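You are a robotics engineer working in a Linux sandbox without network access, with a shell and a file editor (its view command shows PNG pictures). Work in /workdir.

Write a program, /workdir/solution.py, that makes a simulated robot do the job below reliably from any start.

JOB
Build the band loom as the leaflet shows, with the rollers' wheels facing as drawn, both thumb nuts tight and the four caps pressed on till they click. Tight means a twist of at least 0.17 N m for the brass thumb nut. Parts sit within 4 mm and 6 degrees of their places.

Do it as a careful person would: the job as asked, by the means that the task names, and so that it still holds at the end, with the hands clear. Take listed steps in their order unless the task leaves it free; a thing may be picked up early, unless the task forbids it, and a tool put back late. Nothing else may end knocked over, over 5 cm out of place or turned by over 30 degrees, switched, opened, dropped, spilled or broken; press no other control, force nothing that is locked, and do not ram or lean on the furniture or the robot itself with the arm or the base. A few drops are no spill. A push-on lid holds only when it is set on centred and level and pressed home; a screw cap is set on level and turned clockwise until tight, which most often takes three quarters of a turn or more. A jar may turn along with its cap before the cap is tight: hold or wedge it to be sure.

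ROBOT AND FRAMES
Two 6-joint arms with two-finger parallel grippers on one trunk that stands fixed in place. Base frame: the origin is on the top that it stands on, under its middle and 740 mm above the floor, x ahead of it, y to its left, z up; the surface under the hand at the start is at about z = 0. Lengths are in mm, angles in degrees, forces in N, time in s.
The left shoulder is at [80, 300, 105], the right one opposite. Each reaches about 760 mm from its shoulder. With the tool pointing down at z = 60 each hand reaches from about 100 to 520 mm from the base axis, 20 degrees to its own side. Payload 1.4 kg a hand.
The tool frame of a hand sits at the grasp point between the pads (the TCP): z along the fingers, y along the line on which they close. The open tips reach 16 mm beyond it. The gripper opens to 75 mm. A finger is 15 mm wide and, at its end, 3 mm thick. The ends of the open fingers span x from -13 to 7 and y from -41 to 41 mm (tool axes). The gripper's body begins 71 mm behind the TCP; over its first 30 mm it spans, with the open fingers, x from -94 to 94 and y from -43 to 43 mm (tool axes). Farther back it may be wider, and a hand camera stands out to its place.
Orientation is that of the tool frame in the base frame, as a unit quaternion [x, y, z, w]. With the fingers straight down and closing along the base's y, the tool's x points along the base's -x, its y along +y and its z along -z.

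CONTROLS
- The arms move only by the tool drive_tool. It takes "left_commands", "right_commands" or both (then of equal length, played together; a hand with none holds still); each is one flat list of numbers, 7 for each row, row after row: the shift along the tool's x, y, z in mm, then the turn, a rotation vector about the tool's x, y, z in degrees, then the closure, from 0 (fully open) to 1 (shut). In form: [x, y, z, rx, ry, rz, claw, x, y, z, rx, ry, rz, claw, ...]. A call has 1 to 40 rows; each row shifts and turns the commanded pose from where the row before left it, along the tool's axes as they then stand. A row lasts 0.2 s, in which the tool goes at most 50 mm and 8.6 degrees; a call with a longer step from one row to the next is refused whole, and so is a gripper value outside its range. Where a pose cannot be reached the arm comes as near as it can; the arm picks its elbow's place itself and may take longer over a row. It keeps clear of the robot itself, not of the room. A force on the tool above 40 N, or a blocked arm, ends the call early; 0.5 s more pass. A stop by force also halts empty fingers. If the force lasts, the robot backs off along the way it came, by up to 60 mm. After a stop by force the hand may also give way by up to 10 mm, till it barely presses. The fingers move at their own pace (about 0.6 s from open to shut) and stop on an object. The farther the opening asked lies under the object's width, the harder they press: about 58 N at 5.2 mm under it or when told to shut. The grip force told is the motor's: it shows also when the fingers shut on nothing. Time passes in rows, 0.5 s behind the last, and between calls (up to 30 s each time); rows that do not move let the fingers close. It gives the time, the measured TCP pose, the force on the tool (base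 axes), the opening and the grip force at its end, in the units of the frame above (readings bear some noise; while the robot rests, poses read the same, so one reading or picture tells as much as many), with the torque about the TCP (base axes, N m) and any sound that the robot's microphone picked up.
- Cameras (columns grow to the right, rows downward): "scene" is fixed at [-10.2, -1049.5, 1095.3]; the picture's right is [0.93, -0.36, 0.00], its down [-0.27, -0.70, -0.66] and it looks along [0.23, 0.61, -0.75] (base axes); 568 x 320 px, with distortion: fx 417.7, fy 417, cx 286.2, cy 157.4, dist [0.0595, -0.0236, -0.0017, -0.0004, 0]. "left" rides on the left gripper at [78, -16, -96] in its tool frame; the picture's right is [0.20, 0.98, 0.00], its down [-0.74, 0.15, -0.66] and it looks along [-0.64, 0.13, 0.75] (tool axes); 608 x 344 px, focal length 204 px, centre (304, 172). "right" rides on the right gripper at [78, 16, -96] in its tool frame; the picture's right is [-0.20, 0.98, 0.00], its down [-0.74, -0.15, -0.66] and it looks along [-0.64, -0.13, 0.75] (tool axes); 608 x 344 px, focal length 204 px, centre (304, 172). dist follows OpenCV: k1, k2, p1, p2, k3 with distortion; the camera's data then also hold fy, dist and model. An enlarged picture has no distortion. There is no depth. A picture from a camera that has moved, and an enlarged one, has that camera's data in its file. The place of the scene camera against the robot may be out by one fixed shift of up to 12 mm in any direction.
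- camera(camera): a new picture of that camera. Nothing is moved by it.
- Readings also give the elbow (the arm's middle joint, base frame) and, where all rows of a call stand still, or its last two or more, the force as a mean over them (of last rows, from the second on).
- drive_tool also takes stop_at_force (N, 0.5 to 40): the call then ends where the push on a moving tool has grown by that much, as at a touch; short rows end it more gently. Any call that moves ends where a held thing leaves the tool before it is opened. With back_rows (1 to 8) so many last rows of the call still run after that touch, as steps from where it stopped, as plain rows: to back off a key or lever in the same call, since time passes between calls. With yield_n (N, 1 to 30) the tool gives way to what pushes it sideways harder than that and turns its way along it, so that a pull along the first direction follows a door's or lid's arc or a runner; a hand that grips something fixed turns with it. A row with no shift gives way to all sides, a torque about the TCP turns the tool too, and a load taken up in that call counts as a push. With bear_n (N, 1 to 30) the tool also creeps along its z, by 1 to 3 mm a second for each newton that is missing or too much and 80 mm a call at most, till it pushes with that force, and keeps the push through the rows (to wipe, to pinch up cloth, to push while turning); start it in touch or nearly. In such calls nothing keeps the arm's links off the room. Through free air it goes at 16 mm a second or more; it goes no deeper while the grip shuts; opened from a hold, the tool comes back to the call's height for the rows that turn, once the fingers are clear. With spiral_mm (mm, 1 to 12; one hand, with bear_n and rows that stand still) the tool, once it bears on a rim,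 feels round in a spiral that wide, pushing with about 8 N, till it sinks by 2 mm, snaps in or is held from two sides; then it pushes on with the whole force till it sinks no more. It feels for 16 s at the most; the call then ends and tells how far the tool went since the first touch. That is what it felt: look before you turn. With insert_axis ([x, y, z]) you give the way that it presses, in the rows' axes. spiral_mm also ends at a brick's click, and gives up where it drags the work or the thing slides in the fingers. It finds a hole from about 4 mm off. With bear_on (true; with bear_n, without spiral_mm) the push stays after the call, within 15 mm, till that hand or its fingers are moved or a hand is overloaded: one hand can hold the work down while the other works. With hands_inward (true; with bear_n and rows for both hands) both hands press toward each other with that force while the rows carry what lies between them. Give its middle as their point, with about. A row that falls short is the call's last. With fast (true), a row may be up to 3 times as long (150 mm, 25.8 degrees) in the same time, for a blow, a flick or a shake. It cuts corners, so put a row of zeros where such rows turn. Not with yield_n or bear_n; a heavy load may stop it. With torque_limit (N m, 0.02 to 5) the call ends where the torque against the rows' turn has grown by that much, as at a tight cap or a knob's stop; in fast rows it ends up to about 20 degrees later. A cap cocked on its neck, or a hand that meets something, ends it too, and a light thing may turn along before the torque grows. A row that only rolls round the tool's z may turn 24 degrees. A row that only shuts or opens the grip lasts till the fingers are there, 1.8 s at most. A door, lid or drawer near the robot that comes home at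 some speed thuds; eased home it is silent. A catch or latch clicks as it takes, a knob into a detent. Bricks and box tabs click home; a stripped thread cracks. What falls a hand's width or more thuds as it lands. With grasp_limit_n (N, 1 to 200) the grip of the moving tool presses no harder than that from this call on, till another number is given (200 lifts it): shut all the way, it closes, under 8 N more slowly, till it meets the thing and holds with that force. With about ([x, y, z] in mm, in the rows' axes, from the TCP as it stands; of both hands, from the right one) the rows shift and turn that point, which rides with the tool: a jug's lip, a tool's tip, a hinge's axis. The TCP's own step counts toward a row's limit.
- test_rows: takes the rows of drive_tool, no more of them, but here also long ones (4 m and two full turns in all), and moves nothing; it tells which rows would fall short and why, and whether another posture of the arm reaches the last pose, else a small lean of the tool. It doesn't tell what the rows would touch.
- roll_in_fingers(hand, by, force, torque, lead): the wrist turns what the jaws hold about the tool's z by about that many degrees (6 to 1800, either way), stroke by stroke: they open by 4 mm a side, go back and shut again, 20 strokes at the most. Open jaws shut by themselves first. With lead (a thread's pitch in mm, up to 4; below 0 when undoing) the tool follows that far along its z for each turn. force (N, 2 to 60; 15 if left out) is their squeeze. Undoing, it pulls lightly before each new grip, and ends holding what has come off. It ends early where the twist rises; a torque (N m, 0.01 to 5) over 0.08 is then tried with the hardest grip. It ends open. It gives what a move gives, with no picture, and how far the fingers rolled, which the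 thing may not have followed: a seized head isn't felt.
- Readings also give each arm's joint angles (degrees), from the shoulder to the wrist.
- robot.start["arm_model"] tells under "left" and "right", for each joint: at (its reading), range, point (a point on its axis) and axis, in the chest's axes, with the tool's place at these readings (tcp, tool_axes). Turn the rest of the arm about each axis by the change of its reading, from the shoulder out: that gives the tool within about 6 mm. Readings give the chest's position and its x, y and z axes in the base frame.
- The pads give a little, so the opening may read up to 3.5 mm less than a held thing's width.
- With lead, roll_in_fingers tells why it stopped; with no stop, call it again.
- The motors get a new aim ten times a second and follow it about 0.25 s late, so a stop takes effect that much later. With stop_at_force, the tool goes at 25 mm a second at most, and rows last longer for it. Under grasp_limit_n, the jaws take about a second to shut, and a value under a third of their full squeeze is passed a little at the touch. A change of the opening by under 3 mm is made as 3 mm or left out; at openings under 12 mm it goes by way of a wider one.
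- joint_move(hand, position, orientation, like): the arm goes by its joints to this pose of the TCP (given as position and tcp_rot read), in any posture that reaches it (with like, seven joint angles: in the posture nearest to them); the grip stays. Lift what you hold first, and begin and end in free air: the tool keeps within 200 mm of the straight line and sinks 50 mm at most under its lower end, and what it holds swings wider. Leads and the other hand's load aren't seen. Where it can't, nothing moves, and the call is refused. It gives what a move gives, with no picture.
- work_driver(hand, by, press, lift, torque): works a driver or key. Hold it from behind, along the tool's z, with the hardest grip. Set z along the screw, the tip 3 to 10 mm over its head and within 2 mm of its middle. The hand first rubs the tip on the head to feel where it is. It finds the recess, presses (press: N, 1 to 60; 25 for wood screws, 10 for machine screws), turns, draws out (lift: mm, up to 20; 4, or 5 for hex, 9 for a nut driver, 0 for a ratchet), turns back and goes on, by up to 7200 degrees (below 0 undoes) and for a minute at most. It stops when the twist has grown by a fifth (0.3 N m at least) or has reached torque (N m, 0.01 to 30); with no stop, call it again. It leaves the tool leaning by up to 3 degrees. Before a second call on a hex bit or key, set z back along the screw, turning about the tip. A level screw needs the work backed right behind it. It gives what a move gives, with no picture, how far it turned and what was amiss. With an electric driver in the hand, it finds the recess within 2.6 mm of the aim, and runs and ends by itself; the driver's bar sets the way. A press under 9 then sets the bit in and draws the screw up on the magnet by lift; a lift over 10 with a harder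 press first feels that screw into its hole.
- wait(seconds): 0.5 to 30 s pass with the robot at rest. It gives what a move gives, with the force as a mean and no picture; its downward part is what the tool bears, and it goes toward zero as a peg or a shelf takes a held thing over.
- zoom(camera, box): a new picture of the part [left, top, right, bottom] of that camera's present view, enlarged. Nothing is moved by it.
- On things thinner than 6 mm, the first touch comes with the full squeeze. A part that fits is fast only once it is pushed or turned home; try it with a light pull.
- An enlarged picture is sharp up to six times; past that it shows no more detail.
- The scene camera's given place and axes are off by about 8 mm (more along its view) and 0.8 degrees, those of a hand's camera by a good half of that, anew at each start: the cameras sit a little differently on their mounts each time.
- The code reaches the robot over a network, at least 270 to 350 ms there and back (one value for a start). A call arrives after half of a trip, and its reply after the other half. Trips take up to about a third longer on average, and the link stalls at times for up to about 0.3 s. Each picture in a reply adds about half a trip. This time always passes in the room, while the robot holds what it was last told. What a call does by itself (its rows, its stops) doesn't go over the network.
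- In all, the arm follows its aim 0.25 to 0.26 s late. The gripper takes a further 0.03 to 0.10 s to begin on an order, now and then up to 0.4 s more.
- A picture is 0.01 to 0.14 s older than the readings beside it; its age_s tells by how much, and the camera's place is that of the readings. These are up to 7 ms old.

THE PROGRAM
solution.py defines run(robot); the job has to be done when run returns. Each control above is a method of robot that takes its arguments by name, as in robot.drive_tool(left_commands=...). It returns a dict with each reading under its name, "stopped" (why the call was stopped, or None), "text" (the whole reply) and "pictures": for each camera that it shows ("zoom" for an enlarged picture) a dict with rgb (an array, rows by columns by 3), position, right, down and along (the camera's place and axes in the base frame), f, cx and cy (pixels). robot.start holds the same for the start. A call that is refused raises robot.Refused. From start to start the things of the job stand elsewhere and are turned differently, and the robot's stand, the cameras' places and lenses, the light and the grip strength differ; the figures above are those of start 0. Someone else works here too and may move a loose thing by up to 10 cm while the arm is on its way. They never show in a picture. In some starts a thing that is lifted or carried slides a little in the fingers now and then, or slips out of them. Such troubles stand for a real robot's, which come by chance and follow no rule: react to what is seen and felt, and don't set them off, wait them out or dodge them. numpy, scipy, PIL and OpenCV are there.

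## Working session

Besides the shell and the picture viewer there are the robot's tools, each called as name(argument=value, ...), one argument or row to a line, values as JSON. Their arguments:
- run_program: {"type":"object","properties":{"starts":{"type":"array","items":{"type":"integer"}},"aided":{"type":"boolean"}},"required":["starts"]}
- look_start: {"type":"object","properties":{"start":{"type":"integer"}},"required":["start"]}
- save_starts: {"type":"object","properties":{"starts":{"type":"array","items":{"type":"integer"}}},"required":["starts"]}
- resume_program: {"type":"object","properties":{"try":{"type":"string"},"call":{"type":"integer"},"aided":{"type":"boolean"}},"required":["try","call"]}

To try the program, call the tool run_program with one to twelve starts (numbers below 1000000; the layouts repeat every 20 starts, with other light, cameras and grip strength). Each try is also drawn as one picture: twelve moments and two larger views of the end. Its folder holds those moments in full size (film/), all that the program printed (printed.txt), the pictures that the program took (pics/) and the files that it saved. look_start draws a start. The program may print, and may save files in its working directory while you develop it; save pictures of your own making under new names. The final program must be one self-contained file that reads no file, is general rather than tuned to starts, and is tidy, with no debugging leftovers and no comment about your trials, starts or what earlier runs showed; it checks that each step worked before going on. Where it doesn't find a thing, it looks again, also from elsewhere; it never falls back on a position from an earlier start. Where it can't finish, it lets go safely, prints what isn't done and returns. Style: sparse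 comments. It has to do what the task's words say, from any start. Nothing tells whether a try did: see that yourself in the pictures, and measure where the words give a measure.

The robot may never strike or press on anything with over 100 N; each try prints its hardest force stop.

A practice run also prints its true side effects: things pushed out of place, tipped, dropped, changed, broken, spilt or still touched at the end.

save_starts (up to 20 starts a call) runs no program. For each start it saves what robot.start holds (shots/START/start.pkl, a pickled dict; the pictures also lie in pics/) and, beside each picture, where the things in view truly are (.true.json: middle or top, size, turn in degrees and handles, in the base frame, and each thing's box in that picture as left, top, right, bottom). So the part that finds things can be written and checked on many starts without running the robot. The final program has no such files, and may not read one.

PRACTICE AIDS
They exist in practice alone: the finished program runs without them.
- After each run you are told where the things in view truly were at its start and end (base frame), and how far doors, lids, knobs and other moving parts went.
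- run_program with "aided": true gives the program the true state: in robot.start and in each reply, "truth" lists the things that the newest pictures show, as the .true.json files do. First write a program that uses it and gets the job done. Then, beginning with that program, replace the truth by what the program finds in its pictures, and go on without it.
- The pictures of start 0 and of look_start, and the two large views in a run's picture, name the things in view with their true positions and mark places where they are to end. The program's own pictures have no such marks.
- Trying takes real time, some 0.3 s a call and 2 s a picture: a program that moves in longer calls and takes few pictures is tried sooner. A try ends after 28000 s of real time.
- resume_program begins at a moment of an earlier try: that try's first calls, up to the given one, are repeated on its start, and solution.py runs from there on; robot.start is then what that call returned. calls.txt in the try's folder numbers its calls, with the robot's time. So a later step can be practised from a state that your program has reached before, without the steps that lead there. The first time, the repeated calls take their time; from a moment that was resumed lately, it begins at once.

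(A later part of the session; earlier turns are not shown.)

```bash
cd /workdir && cat src/g_plan.py
```

```text
# Where the pads may take each kind of part: their middle, the line they close on, the width there and a cost.
HOLDS = {
    BAR: [((0, y, z), axis, width, abs(y) / 8) for y in (0, -16, 16, -32, 32) for z, axis, width in ((3, X, 22), (0, Z, 12))],
    NUT: [((0, 0, 2.6), rot(Z, a) @ X, 25, 0) for a in range(0, 180, 15)],
    POST: [((0, 0, 0), Y, 12, 0), ((0, 0, -8), X, 50, 3)],
    CAP: [((0, 0, 4), Y, 22, 0), ((0, 0, 4), X, 32, 1), ((0, 0, 13), X, 32, 6)],
    COMB: [((0, y, z), X, 8, abs(y) / 10 + (z - 5) / 15) for y in (0, -18, 18) for z in (5, 20)],
    PACK: [((0, 0, 8), Y, 12, 0), ((0, 0, 18), Y, 12, 1), ((0, 0, 8), X, 58, 6)],
    **{kind: [((0, y, 0), X, width, abs(y + 6) / 12) for y in (-6, -22, 10, 22)] for kind, width in ((GREEN, 26), (RED, 32))},
}
SKEWS = {BAR: (25, -25, 45, -45), CAP: (22, -22)}
FINGERTIP = block((-6, 7), (0,), (15.5,))


class Grip:
    """A hand's pose in the frame of the part that it holds. Closing askew, it first turns the part on the table."""

    def __init__(self, hand, kind, T, width, askew=None):
        self.hand, self.pose, self.width, self.merit = hand, T, width, 0.0
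        self.askew, self.approach = askew is not None, T if askew is None else askew
        self.opening = min(75, width + 16 + 0.8 * gap(T, self.approach)[1])
        self.stand_off = 38 - apply(inv(T), kind.shape.corners())[:, 2].min()


def nut_grip(hand, tilt):
    return Grip(hand, NUT, backed(pose(2.6 * Z, rot(Y, tilt) @ DOWN), 11.4), 25)


def tool_poses(kind, T, floor, skew):
    """The ways in which a tool may stand on a part at T with its tips over the floor: (cost, pose, width, pose askew)."""
    for centre, axis, width, cost in HOLDS[kind]:
        axis = T[:3, :3] @ axis
        if abs(axis[2]) > 0.25 or skew and (width != 22 or abs(centre[1]) > 20):
            continue
        down = axis * axis[2] - Z
        for y, tilt in itertools.product((axis, -axis), range(-56, 57, 8)):
            z = rot(y, tilt) @ down / norm(down)
            tool = pose(apply(T, centre), np.c_[np.cross(y, z), y, z])
            back = max(4, (apply(tool, FINGERTIP)[:, 2].min() - floor - 2) / z[2])
            askew = inv(T) @ backed(pose(tool[:3, 3], rot(Z, skew) @ tool[:3, :3]), back) if skew else None
            if back < 12.5:
                yield cost + abs(tilt) / 16 + (tilt / 32) ** 2 + abs(skew) / 3, inv(T) @ backed(tool, back), width, askew


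class Planner:
    """Chooses the hand, the grip and, if one grip can't do it, a place to set the part down on the way."""

    def __init__(self, shop, part, step, coming=()):
        self.shop, self.part, self.kind = shop, part, part.kind
        self.goal, self.rise = shop.base @ step.goal, step.entry + 18
        self.obstacles, self.sweeps = {hand: shop.obstacles(hand, part, True, coming) for hand in shop.hands}, {}

    def sweep(self, hand, tilt, rise):
        """How far a hand, tilted so, can turn the nut at the goal in one stroke, and the yaw at which it begins."""
        if (hand, tilt, rise) not in self.sweeps:
            grip, places = nut_grip(hand, tilt), [flat(*self.goal[:3, 3], -10 * k) for k in range(36)]
            free = [self.ease(grip, T, 8) > -3 for T in places] * 2 + [False]
            runs = sorted(((free.index(False, k) - k, k) for k in range(36) if free[k]), reverse=True)
            count, k = next((run for run in runs if self.ease(grip, places[run[1]], rise) > -3), (0, 0))
            self.sweeps[hand, tilt, rise] = min(200, 10 * count - 20), -10 * k
        return self.sweeps[hand, tilt, rise]

    def turning_grip(self, hands):
        """The grip that turns the nut best: (grip, span, yaw)."""
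        hand, tilt = max(itertools.product(hands, (0, 8, 16, 24, -8, -16, -24)), key=lambda v: self.sweep(*v, 8)[0] - 3 * abs(v[1]))
        return nut_grip(hand, tilt), *self.sweep(hand, tilt, 8)

    def ease(self, grip, T, rise=24, least=-np.inf):
        """Zero if the grip has all the room it wants at a part at T and up to rise above; less if it is tight, or -inf."""
        hand, tool, obstacles = grip.hand, T @ grip.pose, self.obstacles[grip.hand]
        at = hand.arm.angles(tool)
        margin = hand.chain.margin(at)
        if margin >= 2:
            margin = min(margin, hand.chain.margin(hand.arm.angles(shifted(tool, rise * Z))))
        ease = -max(0, 9 - margin) * 0.6
        if margin < 2 or ease <= least:
            return -np.inf
        before = hand.arm.angles(hand.leaning(backed(tool, grip.stand_off)))
        if hand.chain.margin(before) < 1:
            return -np.inf
        points = gripper_points(round(grip.opening))
        tips = points[:, 2] > 5
        room = obstacles.clearance(hand, at, points[~tips])
        shut = gripper_points(round(grip.width))
        if room < 2.5 or obstacles.clearance(hand, at, np.r_[points[tips], shut[shut[:, 2] > -15]]) < 0.5:
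            return -np.inf
        room = min(room, obstacles.clearance(hand, before, gripper_points(75)))
        ease -= max(0, 8 - room) * 0.8 + 3 * hand.folded(at)
        if room < 2.5 or ease <= least:
            return -np.inf
        if hand.folded(at) and not hand.reaches([before, at, hand.arm.angles(hand.leaning(shifted(tool, 42 * Z)))]):
            return -np.inf
        return ease

    def swings_free(self, grip, T):
        """Whether a part at T meets nothing as the fingers turn it."""
        things, turned = Obstacles(self.shop.things(self.part)), T @ grip.approach @ inv(grip.pose)
        corners = self.kind.shape.corners()
        return all(things.distance(apply(blend(T, turned, t), corners) + 2 * Z, table=False) > 1 for t in (0.5, 1))

    def grips(self, T):
        """The grips for a part at T, the best first; those askew only if there is no good one otherwise."""
        found, bottom = [], apply(T, self.kind.shape.corners())[:, 2].min()
        floor = max(bottom, self.shop.floor(T[:3, 3]))
        T = shifted(T, min(floor - bottom, 5) * Z)
        for skew in (0, *SKEWS.get(self.kind, ())):
            for (cost, G, width, askew), hand in itertools.product(tool_poses(self.kind, T, min(floor, bottom + 5), skew), self.shop.hands):
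                grip = Grip(hand, self.kind, G, width, askew)
                cost += 3 * sum(other.hand is hand and max(gap(other.approach, grip.approach)) < 6 for other in self.part.tried)
                grip.merit = self.ease(grip, T @ grip.approach @ inv(G)) - cost
                found += [grip] * bool(grip.merit > -np.inf and (not skew or self.swings_free(grip, T)))
            if not skew and any(grip.merit > -10 for grip in found):
                break
        return sorted(found, key=lambda grip: -grip.merit)

    def placing(self, grip, T, final, least=-np.inf):
        """The easiest way to set a gripped part at T or a pose that looks the same: (ease, pose)."""
        best = (least, None)
        if final and self.kind is NUT:
            tilt = 8 * round(np.degrees(np.arcsin(grip.pose[2, 0])) / 8)
            span, yaw = self.sweep(grip.hand, tilt, self.rise) if abs(tilt) <= 32 and grip.pose[2, 2] < 0 else (0, 0)
            yaw -= yaw_of(grip.pose @ inv(nut_grip(grip.hand, tilt).pose))
            return (span / 40 - 5, flat(*T[:3, 3], yaw)) if span > 50 else best
        for twin in self.kind.twins:
            tool = T @ twin @ grip.pose
            if tool[2, 2] < -0.5 and abs(tool[2, 1]) < (0.15 if self.kind in (GREEN, RED) else 0.4):
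                swing = gap(tool, self.part.pose @ grip.pose)[1] / 120 + (1 + tool[2, 2]) * 2
                ease = self.ease(grip, T @ twin, self.rise if final else 24, best[0] + swing) - swing
                best = max(best, (ease, T @ twin), key=lambda v: v[0])
        return best

    def direct(self, grips, T, final):
        """The best of these grips for carrying the part to T: (merit, grip, pose)."""
        best = (-np.inf, None, None)
        for grip in grips:
            if grip.merit > best[0]:
                ease, place = self.placing(grip, T, final, best[0] - grip.merit)
                if place is not None and grip.merit + ease > best[0]:
                    best = (grip.merit + ease, grip, place)
        return best

    def free_spots(self):
        """Clear places on the table, first those that both hands reach best."""
        spots = grid((150, 450), (-260, 200), 20)
        ring = np.c_[circle(1, 16), np.zeros(16)] * np.ptp(self.kind.shape.corners(), axis=0).max() / 2
        rated = []
        for spot in spots:
            room = self.obstacles[self.shop.left].distance(spot + np.r_[ring, ring / 2] + 8 * Z, 45, False)
            near, far = sorted(norm(spot - hand.arm.foot[:3, 3] - hand.chain.foot) for hand in self.shop.hands)
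            rated += [(2 * room - far, spot)] * bool(room > 15 and near > 215)
        return [spot for _, spot in peaks(rated, 60, 3)]

    def stations(self):
        """For each free spot, the poses in which the part may be set down there."""
        rests = self.kind.rests[:1] if tilt_of(self.part.pose) < 120 or self.kind is not CAP else self.kind.rests[1::2]
        for spot in self.free_spots():
            yield [flat(*spot, yaw) @ rest for rest in rests for yaw in range(0, 360, 30)
                   if yaw == 0 or self.kind is not NUT and (yaw < 180 or self.kind in (GREEN, RED) or rest[2, 2] < 0.5)]

    def choose(self, grips, final=True):
        """The first move toward the goal with one of these grips: (grip, where the part goes, whether that is the goal)."""
        merit, grip, place = self.direct(grips if final else [], self.goal, True)
        best = (merit + (12 if self.kind is COMB else 5), grip, place, True)
        for poses in self.stations() if best[0] < 0 else ():
            for T in poses:
                merit, grip, place = self.direct(grips, T, False)
                if merit > best[0]:
                    onward = self.grips(T)
                    merit += self.direct(onward, self.goal, True)[0] if T[2, 2] > 0.5 else max([g.merit for g in onward], default=-np.inf)
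                    best = max(best, (merit, grip, place, False), key=lambda v: v[0])
            if best[0] > -6:
                break
        log("plan", self.kind.name, self.part.pose[:3, 3].round(), best[1] and (best[1].hand.name, "final" if best[3] else best[2][:2, 3].round(), round(float(best[0]), 1), round(180 - tilt_of(best[1].pose)), best[1].width))
        return best[1:]
```

```bash
cd /workdir && cat src/h_hand.py
```

```text
class Stroke:
    """Moves a tool up and down over the pose T, and learns by how much the joints lag on the way down."""

    def __init__(self, hand, T):
        self.hand, self.T, self.asked = hand, T, 0.0
        down = self.angles(0) - self.angles(20)
        self.moving = abs(down) > 0.6
        self.lead = np.sign(down) * hand.FRICTION * self.moving

    def angles(self, height):
        q = self.hand.arm.angles(shifted(self.T, height * Z), self.hand.way)
        if self.hand.chain.margin(q) < -2:
            raise Trouble("out of reach")
        return q

    def offset(self):
        return ((self.hand.tool - self.T) @ self.hand.in_tool)[:3, 3]

    def height(self):
        return self.offset()[2]

    def miss(self):
        """How far the part's foot is off sideways, at its worst corner."""
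        corners = self.hand.load.kind.shape.corners()
        here, there = (apply(T @ self.hand.in_tool, corners) for T in (self.hand.tool, self.T))
        return norm((here - there)[there[:, 2] < there[:, 2].min() + 6, :2]).max()

    def go(self, *heights):
        commands = [self.hand.cmd]
        for height in heights:
            commands += self.hand.rows([commands[-1], self.angles(height) + self.lead], 4.5, 3)
            commands.append(commands[-1])
        self.asked = heights[-1]
        self.hand.send(commands[1:])

    def steer(self, T, gain, nudge=np.zeros(3)):
        """Takes a new aim, moved by the nudge in x, y and yaw."""
        self.lead += gain * (self.angles(self.asked) - self.hand.q)
        T = T @ self.hand.in_tool
        self.T = pose(T[:3, 3] + nudge * (1, 1, 0), rot(Z, 0.5 * nudge[2]) @ T[:3, :3]) @ inv(self.hand.in_tool)
        self.lead = np.where(self.moving, self.lead, self.hand.lead_to(self.angles(self.asked)))
        log("steer", self.height(), "miss", self.miss())

    def sink(self, depth):
        """Goes down, with a light push, for as long as the part follows."""
        while True:
            before = self.height()
            self.go(max(before - 11, -depth))
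            log("  sink", before, self.height(), self.miss(), self.hand.force)
            if self.asked == -depth or before - self.height() < 2.5:
                return

    def press(self, force):
        q = self.angles(0)
        q = q + force * self.hand.bearing(q)
        self.hand.send(self.hand.rows([self.hand.cmd, q], 4.5, 3) + [q])

    def click(self, most):
        """Presses harder and harder, and eases off again, till a click is heard."""
        for force in (*range(11, most, 3), 8):
            if not self.hand.clicked:
                self.press(force)
                log("  press", force, self.hand.force, self.hand.clicked)
        return self.hand.clicked


class Handler(Workshop):
    """Picks parts up, carries them and feels them into their places."""

    def sight_part(self, hand, part, shift, turn):
        """Corrects the pose of a part that lies before the hand; marks it as lost if it isn't there."""
        kind, T, covers = part.kind, part.pose, self.things(part)
        view = hand.look(apply(T, kind.shape.corners() + shift * np.sign(kind.shape.corners())))
        for wide in (False, True):
            if wide:
                middle, yaws = apply(T, kind.mark) * (1, 1, 0), np.arange(-24, 25, 8)
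                T = match(view, kind, pose(T[2, 3] * Z, T[:3, :3]), middle, 24, covers, yaws)[1]
                if T is None:
                    break
            fit, leaning = (Fit(view.pictures, kind.shape, inv(view.camera) @ T, resting_spread(T, shift, turn, *play), view.hidden(covers))
                            for play in ((2, 1), (3, 6)))
            fit = leaning if leaning.score > fit.score + 0.08 else fit
            colour, _ = colour_match(view, kind, fit.pose, covers)
            log("part", kind.name, round(fit.score, 2), fit.count, round(colour, 2), untwist(inv(part.pose) @ view.camera @ fit.pose), show=(view, fit))
            if fit.score > 0.68 and colour > 0.4 or fit.score > 0.92 and fit.count > 40:
                part.pose = view.camera @ fit.pose
                return
        part.lost = True
        raise Trouble(f"the {kind.name} is not where it was")

    def sight_load(self, view):
        """Measures how the held part sits in the fingers, where it may have slid."""
        hand, hidden = view.hand, view.hidden(self.things())
        if not hand.holds(hand.hold.width):
            raise Trouble(f"the {hand.load.kind.name} is not held as it should be")

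        def fit_from(T, slack):
            spread = adjoint(inv(T)) @ np.diag([2.5 * slack, 0.5, 2.5 * slack, 0.7, 3 * slack, 0.7])
            return Fit(view.pictures, hand.load.kind.shape, inv(hand.mount) @ T, spread, hidden)

        fit, wide = fit_from(hand.in_tool, 0.6), fit_from(hand.in_tool, 2.5)
        fit = wide if wide.score > fit.score + 0.06 else fit
        for drop, turn in itertools.product(np.arange(0, 1.4 * hand.slide(), 9), (0, -15, 15)):
            if fit.score < 0.9:
                slid = fit_from(shifted(pose(R=rot(Y, turn)) @ hand.in_tool, -drop * hand.tool[2, :3] * (1, 0, 1)), 2)
                fit = slid if slid.score > max(fit.score + 0.05, 0.8) and slid.count > 15 else fit
        log("load", round(fit.score, 2), fit.count, untwist(hand.mount @ fit.pose @ inv(hand.in_tool)), show=(view, fit))
        if fit.score < (0.55 if hand.load.kind in (GREEN, RED) else 0.65):
            raise Trouble(f"the {hand.load.kind.name} is not seen in the fingers")
        hand.in_tool = hand.mount @ fit.pose

    def load_points(self, hand):
        return apply(hand.tool @ hand.in_tool, hand.load.kind.shape.corners())

    def pick(self, part, grip):
        hand, planned = grip.hand, part.pose
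        part.tried.append(grip)
        self.latest = part
        self.park(self.hands[hand is self.left])
        self.travel(hand, hand.angles(backed(planned @ grip.approach, grip.stand_off)), 75)
        self.sight_part(hand, part, 5, 4)
        if gap(planned, part.pose)[0] > 12 or gap(planned, part.pose)[1] > 12:
            raise Trouble(f"the {part.kind.name} lies otherwise than planned")
        hand.sync()
        hand.line(backed(part.pose @ grip.approach, grip.stand_off - 15))
        self.sight_part(hand, part, 2, 2)
        T = part.pose @ grip.approach
        hand.line(backed(T, grip.stand_off - 18), opening=grip.opening)
        hand.line(backed(T, 1.5))
        hand.settle(T, 0.8, 0.6)
        hand.set_opening(0)
        centred = inv(grip.pose)
        part.pose = T @ centred
        log("shut", hand.opening, untwist(inv(T) @ hand.tool))
        if not hand.holds(grip.width):
            self.let_go(hand, grip)
            raise Trouble(f"the fingers missed the {part.kind.name}")
        hand.load, hand.hold = part, grip
        self.left.clicked = self.right.clicked = False
        hand.in_tool = shifted(centred, (inv(hand.tool) @ part.pose - centred)[:3, 3] * (1, 0, 1))
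        hand.line(shifted(hand.tool, (40 + hand.slide()) * Z))
        self.sight_load(hand.look(self.load_points(hand)))

    def hover(self, hand, T, height):
        """Carries the held part to above T, so high that it hits nothing should it slide down in the fingers."""
        self.travel(hand, hand.angles(shifted(T @ inv(hand.in_tool), (height + max(25, 12 + hand.slide())) * Z)))
        hand.sync()

    def let_go(self, hand, grip):
        hand.relax()
        hand.load = None
        hand.set_opening(grip.opening)
        hand.line(backed(hand.tool, grip.stand_off))

    def set_down(self, hand, T):
        """Stands the held part on the table."""
        part = hand.load
        self.hover(hand, T, 5)
        self.sight_load(hand.look(self.load_points(hand)))
        stroke = Stroke(hand, T @ inv(hand.in_tool))
        stroke.go(20, 8)
        stroke.steer(stroke.T, 0.8)
        stroke.go(-5)
        log("down", stroke.height())
        stands = hand.tool @ hand.in_tool
        part.pose = flat(*stands[:2, 3], T[2, 3], yaw_of(stands @ inv(T))) @ pose(R=T[:3, :3])
        self.let_go(hand, hand.hold)
        part.tried = []
        self.sight_part(hand, part, 3, 3)

    def aim(self, hand, goal):
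        """Looks at the base and the held part together; gives the tool's pose that puts the part at the goal."""
        around = apply(self.base, goal[:3, 3] * (1, 1, 0) + block((-45, 45), (-45, 45), (DECK,)))
        view = hand.look(np.r_[self.load_points(hand), around])
        self.sight_load(view)
        base = self.sight_base(view)
        log("off", untwist(inv(base @ goal) @ hand.tool @ hand.in_tool))
        return base @ goal @ inv(hand.in_tool)

    def insert(self, hand, goal, step):
        """Feels the held part in. Where it lands on a rim, it is lifted and aimed anew, away from the side that it landed on."""
        self.hover(hand, self.base @ goal, step.entry)
        stroke, level, bias, presses = Stroke(hand, self.aim(hand, goal)), step.entry, np.zeros(3), 0
        for k in range(24):
            nudge = bias + self.random.normal(size=3) * np.clip(0.12 * (k - 3), 0, 0.8)
            stroke.go(*level + np.array((18, 6) if level > step.entry - 3 else (8, 4)))
            stroke.steer(self.aim(hand, goal), 0.8 if k < 2 else 0.5, nudge)
            if stroke.miss() > 1.5 + norm(nudge[:2]) and k % 4 < 3:
                continue
            stroke.sink(step.depth)
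            stroke.T = self.aim(hand, goal)
            level = min(stroke.height(), step.entry)
            bias = np.clip(0.8 * bias - 0.4 * stroke.offset() * (1, 1, 0), -1, 1)
            log("sunk", level, bias)
            if level < step.inside:
                presses += 1
                if step.kind is not CAP or stroke.click(min(21 + 3 * presses, 36)):
                    return stroke
        raise Trouble(f"the {hand.load.kind.name} does not go in")

    def sight_fitted(self, hand, part):
        """Measures a built-in part against the base: (its pose on the base, its pose as seen)."""
        shape = part.kind.shape
        view = hand.look(apply(self.place_of(part), shape.corners() * 1.3))
        base = self.sight_base(view)
        spread = resting_spread(part.goal, 1.2, 0.01 if part.kind is NUT else 1, 3, 1.2)
        fit = Fit(view.pictures, shape, inv(view.camera) @ base @ part.goal, spread, view.hidden(self.things(part)))
        seen = view.camera @ fit.pose
        log("fitted", part.kind.name, fit.score, fit.count, untwist(inv(base) @ seen), show=(view, fit))
        if fit.score < 0.6:
            part.pose, part.goal, part.lost = self.place_of(part), None, True
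            raise Trouble(f"the {part.kind.name} is not in its place")
        return inv(base) @ seen, seen
```

```bash
cd /workdir && cat src/i_job.py
```

```text
class Step:
    """A step of the leaflet. The part begins to go in at entry above its place, is in below inside, and is aimed depth under it."""

    def __init__(self, kind, place, entry, inside=2.5, depth=8):
        self.kind, self.goal, self.entry, self.inside, self.depth = kind, pose(place), entry, inside, depth
        self.part, self.done = None, False


def leaflet():
    return [Step(BAR, (-66, 0, 70.7), 21),
            *[Step(NUT, (*at, 83.2), 9.2, 7.7, 2) for at in STUDS],
            *[Step(POST, (*at, 53.3), 16.7) for at in POST_SLOTS],
            Step(GREEN, (-135, 0, 65.3), 49, 4), Step(RED, (135, 0, 65.3), 49, 4),
            *[Step(CAP, (*at, 100.1), 8.7, 5.6, 2) for at in POST_SLOTS],
            Step(COMB, (*COMB_SLOT, 45.6), 17.4), Step(PACK, (*CARD_SLOT, 35.6), 17.4)]


class Builder(Handler):
    """Works through the leaflet and puts right what goes wrong on the way."""
    TIGHT = 0.5  # N m as read; about 0.1 of that is the wrist's own friction

    def __init__(self, robot):
        super().__init__(robot)
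        self.steps, self.step, self.latest = leaflet(), None, None

    def turn(self, hand, T, axis, first, last, **options):
        """Swings the tool clockwise about an upright axis; it is at T where the angle is zero."""
        angles = np.linspace(first, last, 1 + int(np.ceil(abs(last - first) / 7)))[1:]
        hand.follow([hand.angles(flat(*axis, -a) @ pose(-axis) @ T) for a in angles], turn=7.8, **options)

    def screw_stroke(self, hand, T, axis, span, seating):
        """One stroke on the held nut: (how far it turned, whether it is tight). The push keeps the base from turning along."""
        turned = 0
        if not seating:
            try:
                self.turn(hand, T, axis, 0, span, push=3, torque_limit=0.35)
                return span, False
            except Stopped as stop:
                log("stop", stop)
                return np.clip(wrap(yaw_of(T @ inv(hand.tool)) - span / 2) + span / 2, 0, span), False
        while turned < span:
            turned += 10
            self.turn(hand, T, axis, turned - 10, turned, push=13)
            log("  twist", turned, hand.torque, (hand.cmd - hand.q)[5], hand.force)
            if hand.torque[2] > self.TIGHT and (hand.cmd - hand.q)[5] * hand.side < -2.2:
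                return turned, True
        return turned, False

    def start_nut(self, step, stroke, span):
        """Gives the nut that the hand has put on its stud its first turn, and leaves it there."""
        hand, part = stroke.hand, step.part
        part.goal = shifted(step.goal, stroke.height() * Z)
        self.screw_stroke(hand, shifted(stroke.T, stroke.height() * Z), (stroke.T @ hand.in_tool)[:3, 3], span, False)
        self.let_go(hand, hand.hold)

    def screw(self, step):
        """Turns the nut down its stud till it is tight."""
        part, heights, turned = step.part, [], np.inf
        grip, span, yaw = Planner(self, part, step).turning_grip(self.hands)
        log("turning", grip.hand.name, 180 - tilt_of(grip.pose), span, yaw)
        if span < 30:
            raise Trouble("the nut is out of reach")
        hand, T = grip.hand, flat(*self.place_of(part)[:3, 3], yaw) @ grip.pose
        self.park(self.hands[hand is self.left])
        self.travel(hand, hand.angles(backed(T, grip.stand_off)), 44)
        self.sight_fitted(hand, part)
        hand.line(shifted(flat(*self.place_of(part)[:3, 3], yaw) @ grip.pose, 5 * Z))
        for _ in range(4500 // span):
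            hand.sync()
            measured, seen = self.sight_fitted(hand, part)
            heights.append(measured[2, 3] - step.goal[2, 3])
            if norm((measured - step.goal)[:2, 3]) > 3 or len(heights) * span > 900 and heights[-1] > 5.6:
                part.pose, part.goal = seen, None
                raise Trouble("the nut has not taken the thread")
            part.goal, axis = shifted(step.goal, heights[-1] * Z), seen[:3, 3]
            T = flat(*axis, yaw) @ grip.pose
            hand.settle(T, 1.2, 1.0, 3)
            hand.set_opening(0)
            if not hand.holds(25):
                raise Trouble("the fingers missed the nut")
            turned, tight = self.screw_stroke(hand, T, axis, span, heights[-1] < (1.8 if turned < span else span / 360 + 0.2))
            if tight:
                return self.let_go(hand, grip)
            hand.relax()
            hand.set_opening(44)
            self.turn(hand, shifted(T, 5 * Z), axis, turned, 0)
        raise Trouble("the nut does not get tight")

    def fetch(self, step):
        """Takes a part for this step in a grip that can build it in, if need be by way of the table."""
        for _ in range(4):
            loose = [p for p in self.parts if p.kind is step.kind and p.goal is None and not p.lost]
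            loose.sort(key=lambda p: (p is not step.part, apply(inv(self.base), p.pose[:3, 3])[0]))
            for part in loose:
                planner = Planner(self, part, step)
                grip, T, final = planner.choose(planner.grips(part.pose))
                if grip:
                    break
            else:
                raise Trouble(f"no {step.kind.name} is within reach")
            step.part, goal = part, inv(self.base) @ T
            self.pick(part, grip)
            if final:
                return grip.hand, goal, planner
            self.set_down(grip.hand, T)
        raise Trouble(f"no good grip on the {step.kind.name}")

    def make_room(self):
        """Moves those caps to a free spot that the posts and rollers would wall in."""
        for part in [p for p in self.parts if p.kind is CAP and not p.lost]:
            step = max((s for s in self.steps if s.kind is CAP), key=lambda s: gap(self.base @ s.goal, part.pose)[0])
            later = Planner(self, part, step, [(s.kind.shape, self.base @ s.goal) for s in self.steps
                                               if s.kind in (POST, GREEN, RED, CAP) and s is not step])
            merit = max([grip.merit for grip in later.grips(part.pose) if not grip.askew], default=-np.inf)
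            grips = Planner(self, part, step).grips(part.pose) if merit < -6 else []
            log("room", part.pose[:3, 3], merit, grips and grips[0].merit)
            if grips and grips[0].merit > merit + 3:
                grip, T, _ = later.choose(grips, False)
                if grip:
                    self.pick(part, grip)
                    self.set_down(grip.hand, T)

    def put_in(self, step):
        hand, goal, planner = self.fetch(step)
        part, stroke = step.part, self.insert(hand, goal, step)
        if step.kind is NUT:
            tilt = 8 * round(np.degrees(np.arcsin(hand.hold.pose[2, 0])) / 8)
            return self.start_nut(step, stroke, planner.sweep(hand, tilt, planner.rise)[0])
        part.goal = goal
        self.let_go(hand, hand.hold)
        self.check(hand, step)

    def check(self, hand, step):
        """Makes sure that the step's part sits as it should; if not, it counts as loose again."""
        part, goal = step.part, step.part.goal
        measured, seen = self.sight_fitted(hand, part)
        if step.kind is CAP:
            sits = any(hand.clicked for hand in self.hands)
        elif step.kind is NUT:
            sits = norm((measured - goal)[:2, 3]) < 3
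        else:
            sits = norm((measured - goal)[:3, 3]) < 3.2 and gap(measured, goal)[1] < 4.5
        if not sits:
            part.pose, part.goal = seen, None
            raise Trouble(f"the {part.kind.name} does not sit right")

    def work(self, step):
        if step.kind is POST and not any(s.done for s in self.steps if s.kind is POST):
            self.make_room()
        if not step.part or step.part.goal is None:
            self.put_in(step)
        if step.kind is NUT:
            self.screw(step)
        step.done = True

    def nearest_hands(self, part):
        """Gives one hand after the other, the nearer first, with the other one out of the way."""
        for hand in sorted(self.hands, key=lambda hand: -hand.side * (part.pose[1, 3] + 40)):
            self.park(self.hands[hand is self.left])
            yield hand

    def found_in_place(self, step):
        """Whether the step's lost part has ended up at its place, be it right or askew."""
        part, place, hand = step.part, (self.base @ step.goal)[None, :3, 3], next(self.nearest_hands(step.part))
        if norm((place - part.pose[:3, 3])[0, :2]) > 40:
            return False
        self.go_look(hand, lambda q, camera: self.seen(camera, place, 400)[0] * 100 / norm(camera[:3, 3] - place[0]))
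        part.goal, part.lost = step.goal, False
        with contextlib.suppress(Trouble):
            self.check(hand, step)
        return not part.lost

    def find(self, part):
        """Looks for a lost part, first round the place where it was last known."""
        centre = part.pose[:3, 3] * (1, 1, 0)
        for radius in (120, 240, 900):
            cells = np.r_[TABLE, centre + grid((-100, 100), (-100, 100), 25, 10)]
            cells = cells[norm((cells - centre)[:, :2]) < radius]
            for hand in self.nearest_hands(part):
                views, cells = self.survey(hand, cells, 4)
                found = self.detect(part.kind, views, part.kind.rests) or self.comb_through(part.kind, views, centre, min(radius, 300))
                if found:
                    part.pose, part.lost, part.tried = found[0], False, []
                    return self.fence()
        raise Trouble(f"the {part.kind.name} is lost")

    def free_hand(self, hand):
        """Draws a hand clear. It keeps hold only of a part that is still loose."""
        part = hand.load
        if part and part.kind is CAP and hand.clicked:
            part.goal = self.step.goal
        if part and part.goal is None and not hand.holds(hand.hold.width):
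            part.pose, part.lost, hand.load = hand.tool @ hand.in_tool, True, None
        hand.relax()
        if hand.load and part.goal is None:
            hand.line(shifted(hand.tool, np.clip(135 - self.load_points(hand)[:, 2].min(), 10, 60) * Z))
        elif hand.tool[2, 3] < 150 and abs(hand.q - PARKED).max() > 3:
            hand.load = None
            hand.set_opening(min(75, hand.opening + 16) if hand.claw == 1 else hand.opening)
            hand.line(backed(hand.tool, 30))

    def put_away(self, hand):
        """Sets the held part down on a free spot; by feel if it can't be seen how it sits in the fingers."""
        part = hand.load
        planner = Planner(self, part, self.step)
        with contextlib.suppress(Trouble):
            self.sight_load(hand.look(self.load_points(hand)))
            grip = Grip(hand, part.kind, inv(hand.in_tool), hand.hold.width)
            for T in itertools.chain(*planner.stations()):
                place = planner.direct([grip], T, False)[2]
                if place is not None:
                    return self.set_down(hand, place)
        self.free_hand(hand)
        if hand.load:
            spot = min(planner.free_spots(), key=lambda spot: norm(spot - hand.chain.foot))
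            T = flat(*spot[:2], 18, yaw_of(hand.tool) - 180) @ pose(R=DOWN)
            self.travel(hand, hand.angles(shifted(T, 110 * Z)))
            with contextlib.suppress(Stopped):
                hand.line(T, stop_at_force=14)
            part.pose, part.lost = hand.tool @ hand.in_tool, True
            self.let_go(hand, hand.hold)

    def recover(self, trouble):
        """Frees both hands and finds what has gone astray."""
        for hand in self.hands:
            self.free_hand(hand)
        if isinstance(trouble, BaseMoved):
            hand = self.left if self.left.load else self.right
            self.park(self.hands[hand is self.left])
            self.find_base(hand)
        for hand in self.hands:
            if hand.load:
                self.put_away(hand)
        for part in [p for p in self.parts if p.lost and (p.kind is self.step.kind or p is self.latest)]:
            if not (part is self.step.part and self.found_in_place(self.step)):
                self.find(part)

    def finish(self):
        """Lets go of everything and takes the hands away."""
        for hand in self.hands:
            with contextlib.suppress(Trouble):
                self.free_hand(hand)
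                if hand.load:
                    self.put_away(hand)
            for _ in range(3):
                with contextlib.suppress(Trouble):
                    self.park(hand)

    def build(self):
        for step in [step for step in self.steps if not step.done]:
            self.step, trouble = step, None
            for _ in range(8):
                try:
                    if trouble:
                        self.recover(trouble)
                    self.work(step)
                    log("DONE", step.kind.name)
                    log("checkpoint", self, self.steps)
                    break
                except Trouble as error:
                    log("TROUBLE", error)
                    log("checkpoint", self, self.steps)
                    trouble = error
            else:
                raise trouble


def run(robot):
    builder = Builder(robot)
    try:
        builder.start_up()
        log("checkpoint", builder, builder.steps)
        builder.build()
    except Trouble as trouble:
        print("Stopped:", trouble)
    builder.finish()
    missing = [step.kind.name for step in builder.steps if not step.done]
    print("Not done: " + ", ".join(missing) if missing else "The loom is built.")
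```

```bash
cd /workdir && cat src/f_shop.py
```

```text
PARKED = np.array([-45, -18, 98, 72, 90, 0.0])
TABLE = grid((90, 610), (-660, 290), 25, 10)


MAST, RAILS, CRADLES = mast_shape(), rails_shape(), cradles_shape()
RACK_LAYOUT = [(POST, pose((x, y, 54))) for x, y in RACK_POSTS] + [(PACK, pose((-35, 61, 37))), (COMB, pose((49, 71, 47)))]
STOCK = {BAR: 1, NUT: 2, POST: 4, GREEN: 1, RED: 1, CAP: 4, COMB: 1, PACK: 1}


def wall_shape(x, y, lean):
    """Leaflets that lean back from this line."""
    return Shape().solid([(x + lean * z + back, side, z) for back in (0, 400) for side in y for z in (0, 330)])


class Part:
    """A loose part; goal is its place in the base's frame once it has been built in."""

    def __init__(self, kind, T):
        self.kind, self.pose, self.goal, self.lost, self.tried = kind, T, None, False, []


class Workshop:
    """The two arms and what is known of the table."""

    def __init__(self, robot):
        self.hands = self.left, self.right = Hand(robot, "left"), Hand(robot, "right")
        self.random = np.random.default_rng(1)
        self.calibration = self.rack = self.board = None
        self.mast, self.room, self.parts, self.views = np.eye(4), np.zeros((0, 3)), [], []
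        self.unknown = [wall_shape(420, (-900, 900), 0.3), Shape().solid(block((100, 700), (-900, 900), (0, 125))),
                        Shape().solid(block((100, 700), (330, 900), (0, 170)))]
        self.outlooks = {hand: self.sample_outlooks(hand) for hand in self.hands}

    @property
    def base(self):
        return self.calibration.base

    def sample_outlooks(self, hand):
        """High places for the hand to look from, with the camera's pose at each."""
        found = []
        for q in self.random.uniform((-65, -25, 40, 25, 45, -105), (70, 50, 140, 85, 135, 105), (16000, 6)):
            T = hand.chain.fk(q)
            if 170 < T[2, 3] < 270 and 130 < T[0, 3] < 450 and T[2, 2] < -0.68 and (T @ hand.mount)[2, 2] < -0.6:
                found.append((q, T))
        return found

    def place_of(self, part):
        return part.pose if part.goal is None else self.base @ part.goal

    def built(self):
        return [part for part in self.parts if part.goal is not None]

    def things(self, *but):
        """Shapes and poses of all that is known to lie on the table."""
        things = [(BASE, self.base)] if self.calibration and BASE not in but else []
        for T, shapes in ((self.rack, (RACK.shape, RAILS)), (self.board, (BOARD.shape, CRADLES))):
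            things += [(shape, T) for shape in shapes if T is not None]
        return things + [(p.kind.shape, self.place_of(p)) for p in self.parts if p not in (*but, self.left.load, self.right.load) and not p.lost]

    def fence(self):
        """Leaflets and other kits stand all round the loom's things, so only the room where these have lain counts as free."""
        corners = self.room = np.concatenate([apply(T, shape.corners()) for shape, T in self.things()] + [self.room])
        corners = np.r_[corners, corners[:8] + 40 * X]
        right, left = corners[:, 1].min(), corners[:, 1].max()
        self.unknown = [Shape().solid(block((100, 700), (left + near, 1000), (0, high))) for near, high in ((15, 50), (150, 170))]
        self.unknown.append(Shape().solid([(x, right - 45 - 0.6 * z - back, z) for x, back, z in block((400, 800), (0, 400), (0, 330))]))
        for y in np.arange(-900, 900, 100):
            near = abs(corners[:, 1] - np.clip(y + 50, right, left)) < 170
            self.unknown.append(wall_shape(corners[near, 0].max(initial=420) + 8, (y, y + 100), 0.62))

    def obstacles(self, hand, but=None, parked=False, coming=()):
        other = self.hands[hand is self.left]
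        q = PARKED if parked else other.q
        joints, arm, cube = apply(other.arm.foot, other.chain.frames(q)[0]), Shape(), block(*[(-50, 50)] * 3)
        for a, b in zip(joints[:4], joints[1:5]):
            arm.solid(np.r_[a + cube, b + cube])
        arm.solid(apply(other.arm.tool(q), gripper_points(75)))
        return Obstacles(self.things(but) + [(MAST, self.mast), *coming] + [(shape, np.eye(4)) for shape in (arm, *self.unknown)])

    def travel(self, hand, q, opening=None):
        points = gripper_points(round(max(hand.opening, opening or 0)))
        if hand.load:
            corners = apply(hand.in_tool, hand.load.kind.shape.corners())
            points = np.r_[points, corners, corners - hand.slide() * hand.tool[2, :3]]
        hand.sync()
        hand.follow(self.obstacles(hand).route(hand, hand.q, q, points)[1:], opening=opening)

    def park(self, hand):
        if abs(hand.q - PARKED).max() > 3:
            self.travel(hand, PARKED)

    def seen(self, camera, points, reach):
        """Which points a camera at this pose sees steeply from above, clear of the fingers."""
        P = apply(inv(camera), points)
        u, v = (P[:, :2] / np.maximum(P[:, 2:], 1) * FOCAL).T
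        free = (abs(u) < 285) & (abs(v) < 155) & ((v < -45) | (abs(u) > 175 + 0.5 * v))
        return free & (norm(P) < reach) & (camera[2, 3] - points[:, 2] > 0.6 * norm(P))

    def go_look(self, hand, merit, count=1):
        """Goes to the outlook of the highest merit that can be reached."""
        obstacles, cameras = self.obstacles(hand), [hand.arm.foot @ T @ hand.mount for _, T in self.outlooks[hand]]
        ranks = [merit(q, camera) - 0.0005 * abs(q - hand.q).max() for (q, _), camera in zip(self.outlooks[hand], cameras)]
        for k in np.argsort(ranks)[::-1]:
            q = self.outlooks[hand][k][0]
            if ranks[k] <= 0:
                break
            if obstacles.clearance(hand, q, gripper_points(75)) > 20:
                try:
                    self.travel(hand, q, None if hand.load else 75)
                except Trouble:
                    continue
                del self.outlooks[hand][k]
                return True
        return False

    def fit_base(self, view, T, shift, turn, tip=0.5):
        """Fits the base, with the posts that stand in it, starting from the pose T."""
        hand, loom, covers = view.hand, Shape(rounding=0.2).add(BASE, np.eye(4)), self.things(BASE, *self.built())
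        for part in self.built():
            if part.kind is POST:
                loom.add(part.kind.shape, part.goal)
            else:
                covers.append((part.kind.shape, T @ part.goal))
        if hand.load:
            covers.append((hand.load.kind.shape, hand.tool @ hand.in_tool))
        return Fit(view.pictures, loom, inv(view.camera) @ T, np.diag([shift, shift, 6 * tip, tip, tip, turn]), view.hidden(covers))

    def find_base(self, hand):
        """Looks from one place after another till the base is found."""
        area, places = grid((200, 440), (-330, 120), 30, DECK), grid((150, 500), (-340, 130), 8)
        for _ in range(6):
            self.go_look(hand, lambda q, camera: self.seen(camera, area, 430).mean())
            view = hand.look()
            picture, camera, tip = view.pictures[0], view.camera, 0.7 if self.calibration else 2.5
            found = picture.sweep(camera, BASE, np.eye(4), places, np.arange(0, 360, 4), 4, view.blind(picture))
            fits = [self.fit_base(view, flat(*place, yaw + turn), 9, 3, tip) for _, place, yaw in peaks(found, 14, 5) for turn in (0, 180)]
            best = max(fits, key=lambda fit: fit.score * (fit.count > 200))
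            best = self.fit_base(view, camera @ best.pose, 4, 1, 0.8)
            log("base", hand.name, round(best.score, 2), best.count, [round(f.score, 2) for f in fits])
            if best.score > 0.78 and best.count > 200:
                T = camera @ best.pose
                T = flat(*T[:2, 3], 0, yaw_of(T))
                if self.calibration:
                    self.calibration.base = T
                else:
                    self.calibration = Calibration([h.arm for h in self.hands], T)
                    self.calibration.add(hand.arm, view.q, view.way, hand.mount @ best.pose, best.cov)
                return
        raise BaseMoved("the loom's base was not found")

    def sight_base(self, view):
        """Gives the base's pose as this view shows it, and follows the base, which slides easily."""
        for shift, turn, least in ((4, 1.2, 0.8), (14, 5, 0.8), (2, 0.6, 0.62)):
            fit = self.fit_base(view, self.base, shift, turn)
            log("sight", view.hand.name, round(fit.score, 2), fit.count, untwist(inv(self.base) @ view.camera @ fit.pose), show=(view, fit))
            if fit.score > least and fit.count > 60:
                seen = view.camera @ fit.pose
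                self.calibration.base = flat(*seen[:2, 3], 0, yaw_of(seen))
                return seen
        raise BaseMoved("the base is not where it was")

    def calibrate(self, hand):
        """Looks at the base from where its seen place is least certain, till it is certain."""
        outline = apply(self.base, grid((-170, 170), (-60, 60), 30, DECK))
        views = []

        def merit(q, camera):
            share = self.seen(camera, outline, 380).mean()
            return share and share > 0.5 and share * np.trace(self.calibration.doubt(hand.arm, q, 0)[:3, :3]) ** 0.5

        while len(views) < 12 and sum(v[0] is hand.arm for v in self.calibration.views) < 7:
            if not self.go_look(hand, merit):
                break
            view = hand.look()
            spread = np.linalg.cholesky(self.calibration.doubt(hand.arm, view.q, view.way) + np.diag([1, 1, 1, .1, .1, .1]))
            fit = Fit(view.pictures, BASE, inv(view.camera) @ self.base, 1.3 * spread, view.hidden())
            log("calib", hand.name, round(fit.score, 2), fit.count, untwist(inv(self.base) @ view.camera @ fit.pose))
            if fit.score > 0.7 and fit.count > 140:
                self.calibration.add(hand.arm, view.q, view.way, hand.mount @ fit.pose, fit.cov)
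            views.append(view)
        return views

    def survey(self, hand, cells, limit=6):
        """Looks till these cells of the table have been seen."""
        views = []
        while len(cells) and len(views) < limit:
            if not self.go_look(hand, lambda q, camera: self.seen(camera, cells, 440).sum() / 100):
                break
            views.append(hand.look())
            cells = cells[~self.seen(views[-1].camera, cells, 460)]
        return views, cells

    def balance(self, hand, views):
        """Sets a camera's white from the base's wood and the brightness of its pictures."""
        wood, colours = apply(self.base, np.r_[grid((-35, 55), (20, 55), 10, DECK), grid((90, 160), (-25, 25), 10, DECK)]), []
        for view in views:
            picture, P = view.pictures[-1], apply(inv(view.camera), wood)
            pixels = picture.project(P)
            colours += list(picture.sample(pixels[None])[0][picture.inside(pixels) & ~view.hidden()(P)])
        level = 0.95 * np.median([np.percentile(view.pictures[-1].rgb[..., 1], 85) for view in views])
        hand.white = (level * np.median([c / max(c[1], 1) for c in colours], axis=0) / (1.15, 1, 0.75)).astype("f")

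    def place_trays(self):
        """Tells the rack, with its upright parts, from the rollers' board."""
        trays, loaded = find_trays(self.views), Shape(rounding=0.2).add(RACK.shape, np.eye(4)).add(RAILS, np.eye(4))
        for kind, T in RACK_LAYOUT:
            loaded.add(kind.shape, T)
        loaded.edges = loaded.edges[::2]
        near = [[view for view in self.views if norm((view.camera - T)[:2, 3]) < 420] for T in trays]
        fits = []
        for (k, T), turn in itertools.product(enumerate(trays), (0, 180)):
            score, T = fit_in_views(near[k], loaded, T @ flat(0, 0, 0, turn), 6, 2)
            yes, all_ = colour_votes(near[k], PACK.tone, apply(T @ dict(RACK_LAYOUT)[PACK], block((-15, 0, 15), (0,), (10, 25))))
            fits.append((score + 0.3 * yes.sum() / (1 + all_.sum()), T, k))
        log("racks", [round(fit[0], 2) for fit in fits])
        score, rack, k = max(fits, key=lambda fit: fit[0], default=(0, None, 0))
        if score < 0.65 or len(trays) < 2:
            return False
        self.rack, self.board = rack, fit_in_views(near[1 - k], BOARD.shape, trays[1 - k], 6, 2)[1]
        self.parts = [Part(kind, rack @ T) for kind, T in RACK_LAYOUT]
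        return True

    def floor(self, places):
        """The height of the table, tray or base under these places."""
        levels = ((self.base, (172, 66), DECK), (self.rack, (85, 145), TRAY_FLOOR), (self.board, (80, 145), TRAY_FLOOR))
        return np.max([height * (abs(apply(inv(T), places)[..., :2]) < size).all(-1) for T, size, height in levels], axis=0)

    def detect(self, kind, views, rests):
        """Poses at which these views show parts of this kind that are not known yet, the surest first."""
        found, known = [], [self.place_of(p)[:3, 3] for p in self.parts if p.kind is kind and not p.lost]
        limit = apply(self.rack, block((-85, 85), (-145, 145), (0,)))[:, 1].max() + 15
        for view, rest in itertools.product(views, rests):
            height = apply(rest, kind.mark)[2]
            for spot in spots(view, kind, height + 4):
                floor = self.floor(spot) + (4.3 if kind in (GREEN, RED) and self.floor(spot) == TRAY_FLOOR else 0)
                eye = view.camera[:3, 3]
                spot = eye + (spot - eye) * (floor + height - eye[2]) / (spot[2] - eye[2])
                if not (40 < spot[0] < 720 and -800 < spot[1] < limit) or sum(norm(spot - f[2]) < 12 for f in found) > 3:
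                    continue
                score, T = match(view, kind, rest, spot * (1, 1, 0) + Z * floor, 7, (), kind.yaws)
                if score > 0.3 and all(norm(T[:3, 3] - other) > 18 for other in known):
                    found.append((score, T[:3, 3], spot, T))
        merged = []
        for _, place, _, T in peaks(found, 20, 12):
            scores = sorted([f[0] for f in found if norm(f[1] - place) < 14] + [0.3, 0.3])[::-1]
            merged.append((0.6 * scores[0] + 0.25 * scores[1] + 0.15 * scores[2], place, T))
        log("detect", kind.name, [(round(float(s), 2), p.round()) for s, p, _ in peaks(merged, 20, 6)])
        return [T for score, _, T in peaks(merged, 20, 12) if score > 0.45]

    def comb_through(self, kind, views, centre, radius):
        """Tries every place round a centre that shows the kind's colour; this also finds what leans or lies against its like."""
        places, found = grid(centre[0] + radius * np.array([-1, 1]), centre[1] + radius * np.array([-1, 1]), 4), []
        places[:, 2] = self.floor(places)
        for other in self.parts:
            places = places[norm((places - self.place_of(other)[:3, 3])[:, :2]) > 20 * (other.kind is kind and not other.lost)]
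        for view, rest in itertools.product(views, kind.rests):
            picture, mark = view.pictures[-1], apply(rest, kind.mark)
            here, centred = places[colour_votes([view], kind.tone, places + mark * Z)[0] > 0], shifted(rest, -mark * (1, 1, 0))
            hits = picture.sweep(view.camera, kind.shape, centred, here, kind.yaws, 2, view.blind(picture)) if len(here) else []
            for _, spot, yaw in peaks(hits, 15, 3):
                T = flat(*spot, yaw) @ centred
                fit = Fit(view.pictures, kind.shape, inv(view.camera) @ T, resting_spread(T, 4, 6, 4, 7), view.hidden(self.things()))
                colour, share = colour_match(view, kind, fit.pose, self.things())
                found.append((fit.score * colour * min(1, share / 0.6, fit.count / 30), view.camera @ fit.pose))
        log("comb", kind.name, [(round(float(s), 2), T[:3, 3].round(), round(tilt_of(T))) for s, T in sorted(found, key=lambda v: -v[0])[:4]])
        return [T for score, T in sorted(found, key=lambda v: -v[0]) if score > (0.5 if kind.plain else 0.75)]

    def take_stock(self):
        for kind, count in STOCK.items():
            count -= sum(part.kind is kind for part in self.parts)
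            if count > 0:
                self.parts += [Part(kind, T) for T in self.detect(kind, self.views, kind.rests[:1])[:count]]
        return len(self.parts) == sum(STOCK.values())

    def place_mast(self):
        """Finds the robot's trunk among the places that the arms measure."""
        fits = [(Fit(view.pictures, MAST, inv(view.camera), np.diag([14, 14, 2, 0.3, 0.3, 0.01]), view.hidden()), view) for view in self.views]
        fit, view = max(fits, key=lambda v: v[0].count * (v[0].score > 0.9))
        if fit.score > 0.9 and fit.count > 16:
            self.mast = flat(*(view.camera @ fit.pose)[:2, 3], 0, 0)

    def look_round(self, hand, views):
        """Looks at what these views have left unseen of the hand's side of the table."""
        cells = TABLE[(TABLE[:, 1] + 40) * hand.side > -30]
        for view in views:
            cells = cells[~self.seen(view.camera, cells, 440)]
        self.views += views + self.survey(hand, cells)[0]
        self.park(hand)

    def start_up(self):
        for hand in self.hands:
            self.park(hand)
            for _ in range(4):
                if hand.fit_mount():
                    break
                self.go_look(hand, lambda q, camera: 1 + self.random.random())
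            self.park(hand)
        self.find_base(self.right)
        for hand in (self.right, self.left):
            views = self.calibrate(hand)
            self.balance(hand, views)
            self.look_round(hand, views)
        for _ in range(2):
            if (self.rack is not None or self.place_trays()) and self.take_stock():
                break
            for hand in self.hands:
                self.look_round(hand, [])
        if self.rack is None and not self.place_trays():
            raise Trouble("the parts rack and board were not found")
        self.take_stock()
        self.face_board()
        self.place_mast()
        self.fence()
        for kind, count in STOCK.items():
            for _ in range(count - sum(part.kind is kind for part in self.parts)):
                self.parts.append(Part(kind, self.board))
                self.parts[-1].lost = True

    def face_board(self):
        """Turns the board's pose so that its cradles lie at the rollers' end."""
        rollers = [apply(inv(self.board), part.pose[:3, 3])[1] for part in self.parts if part.kind in (GREEN, RED)]
        self.board = self.board @ flat(0, 0, 0, 180 * (sum(rollers) > 0))
```

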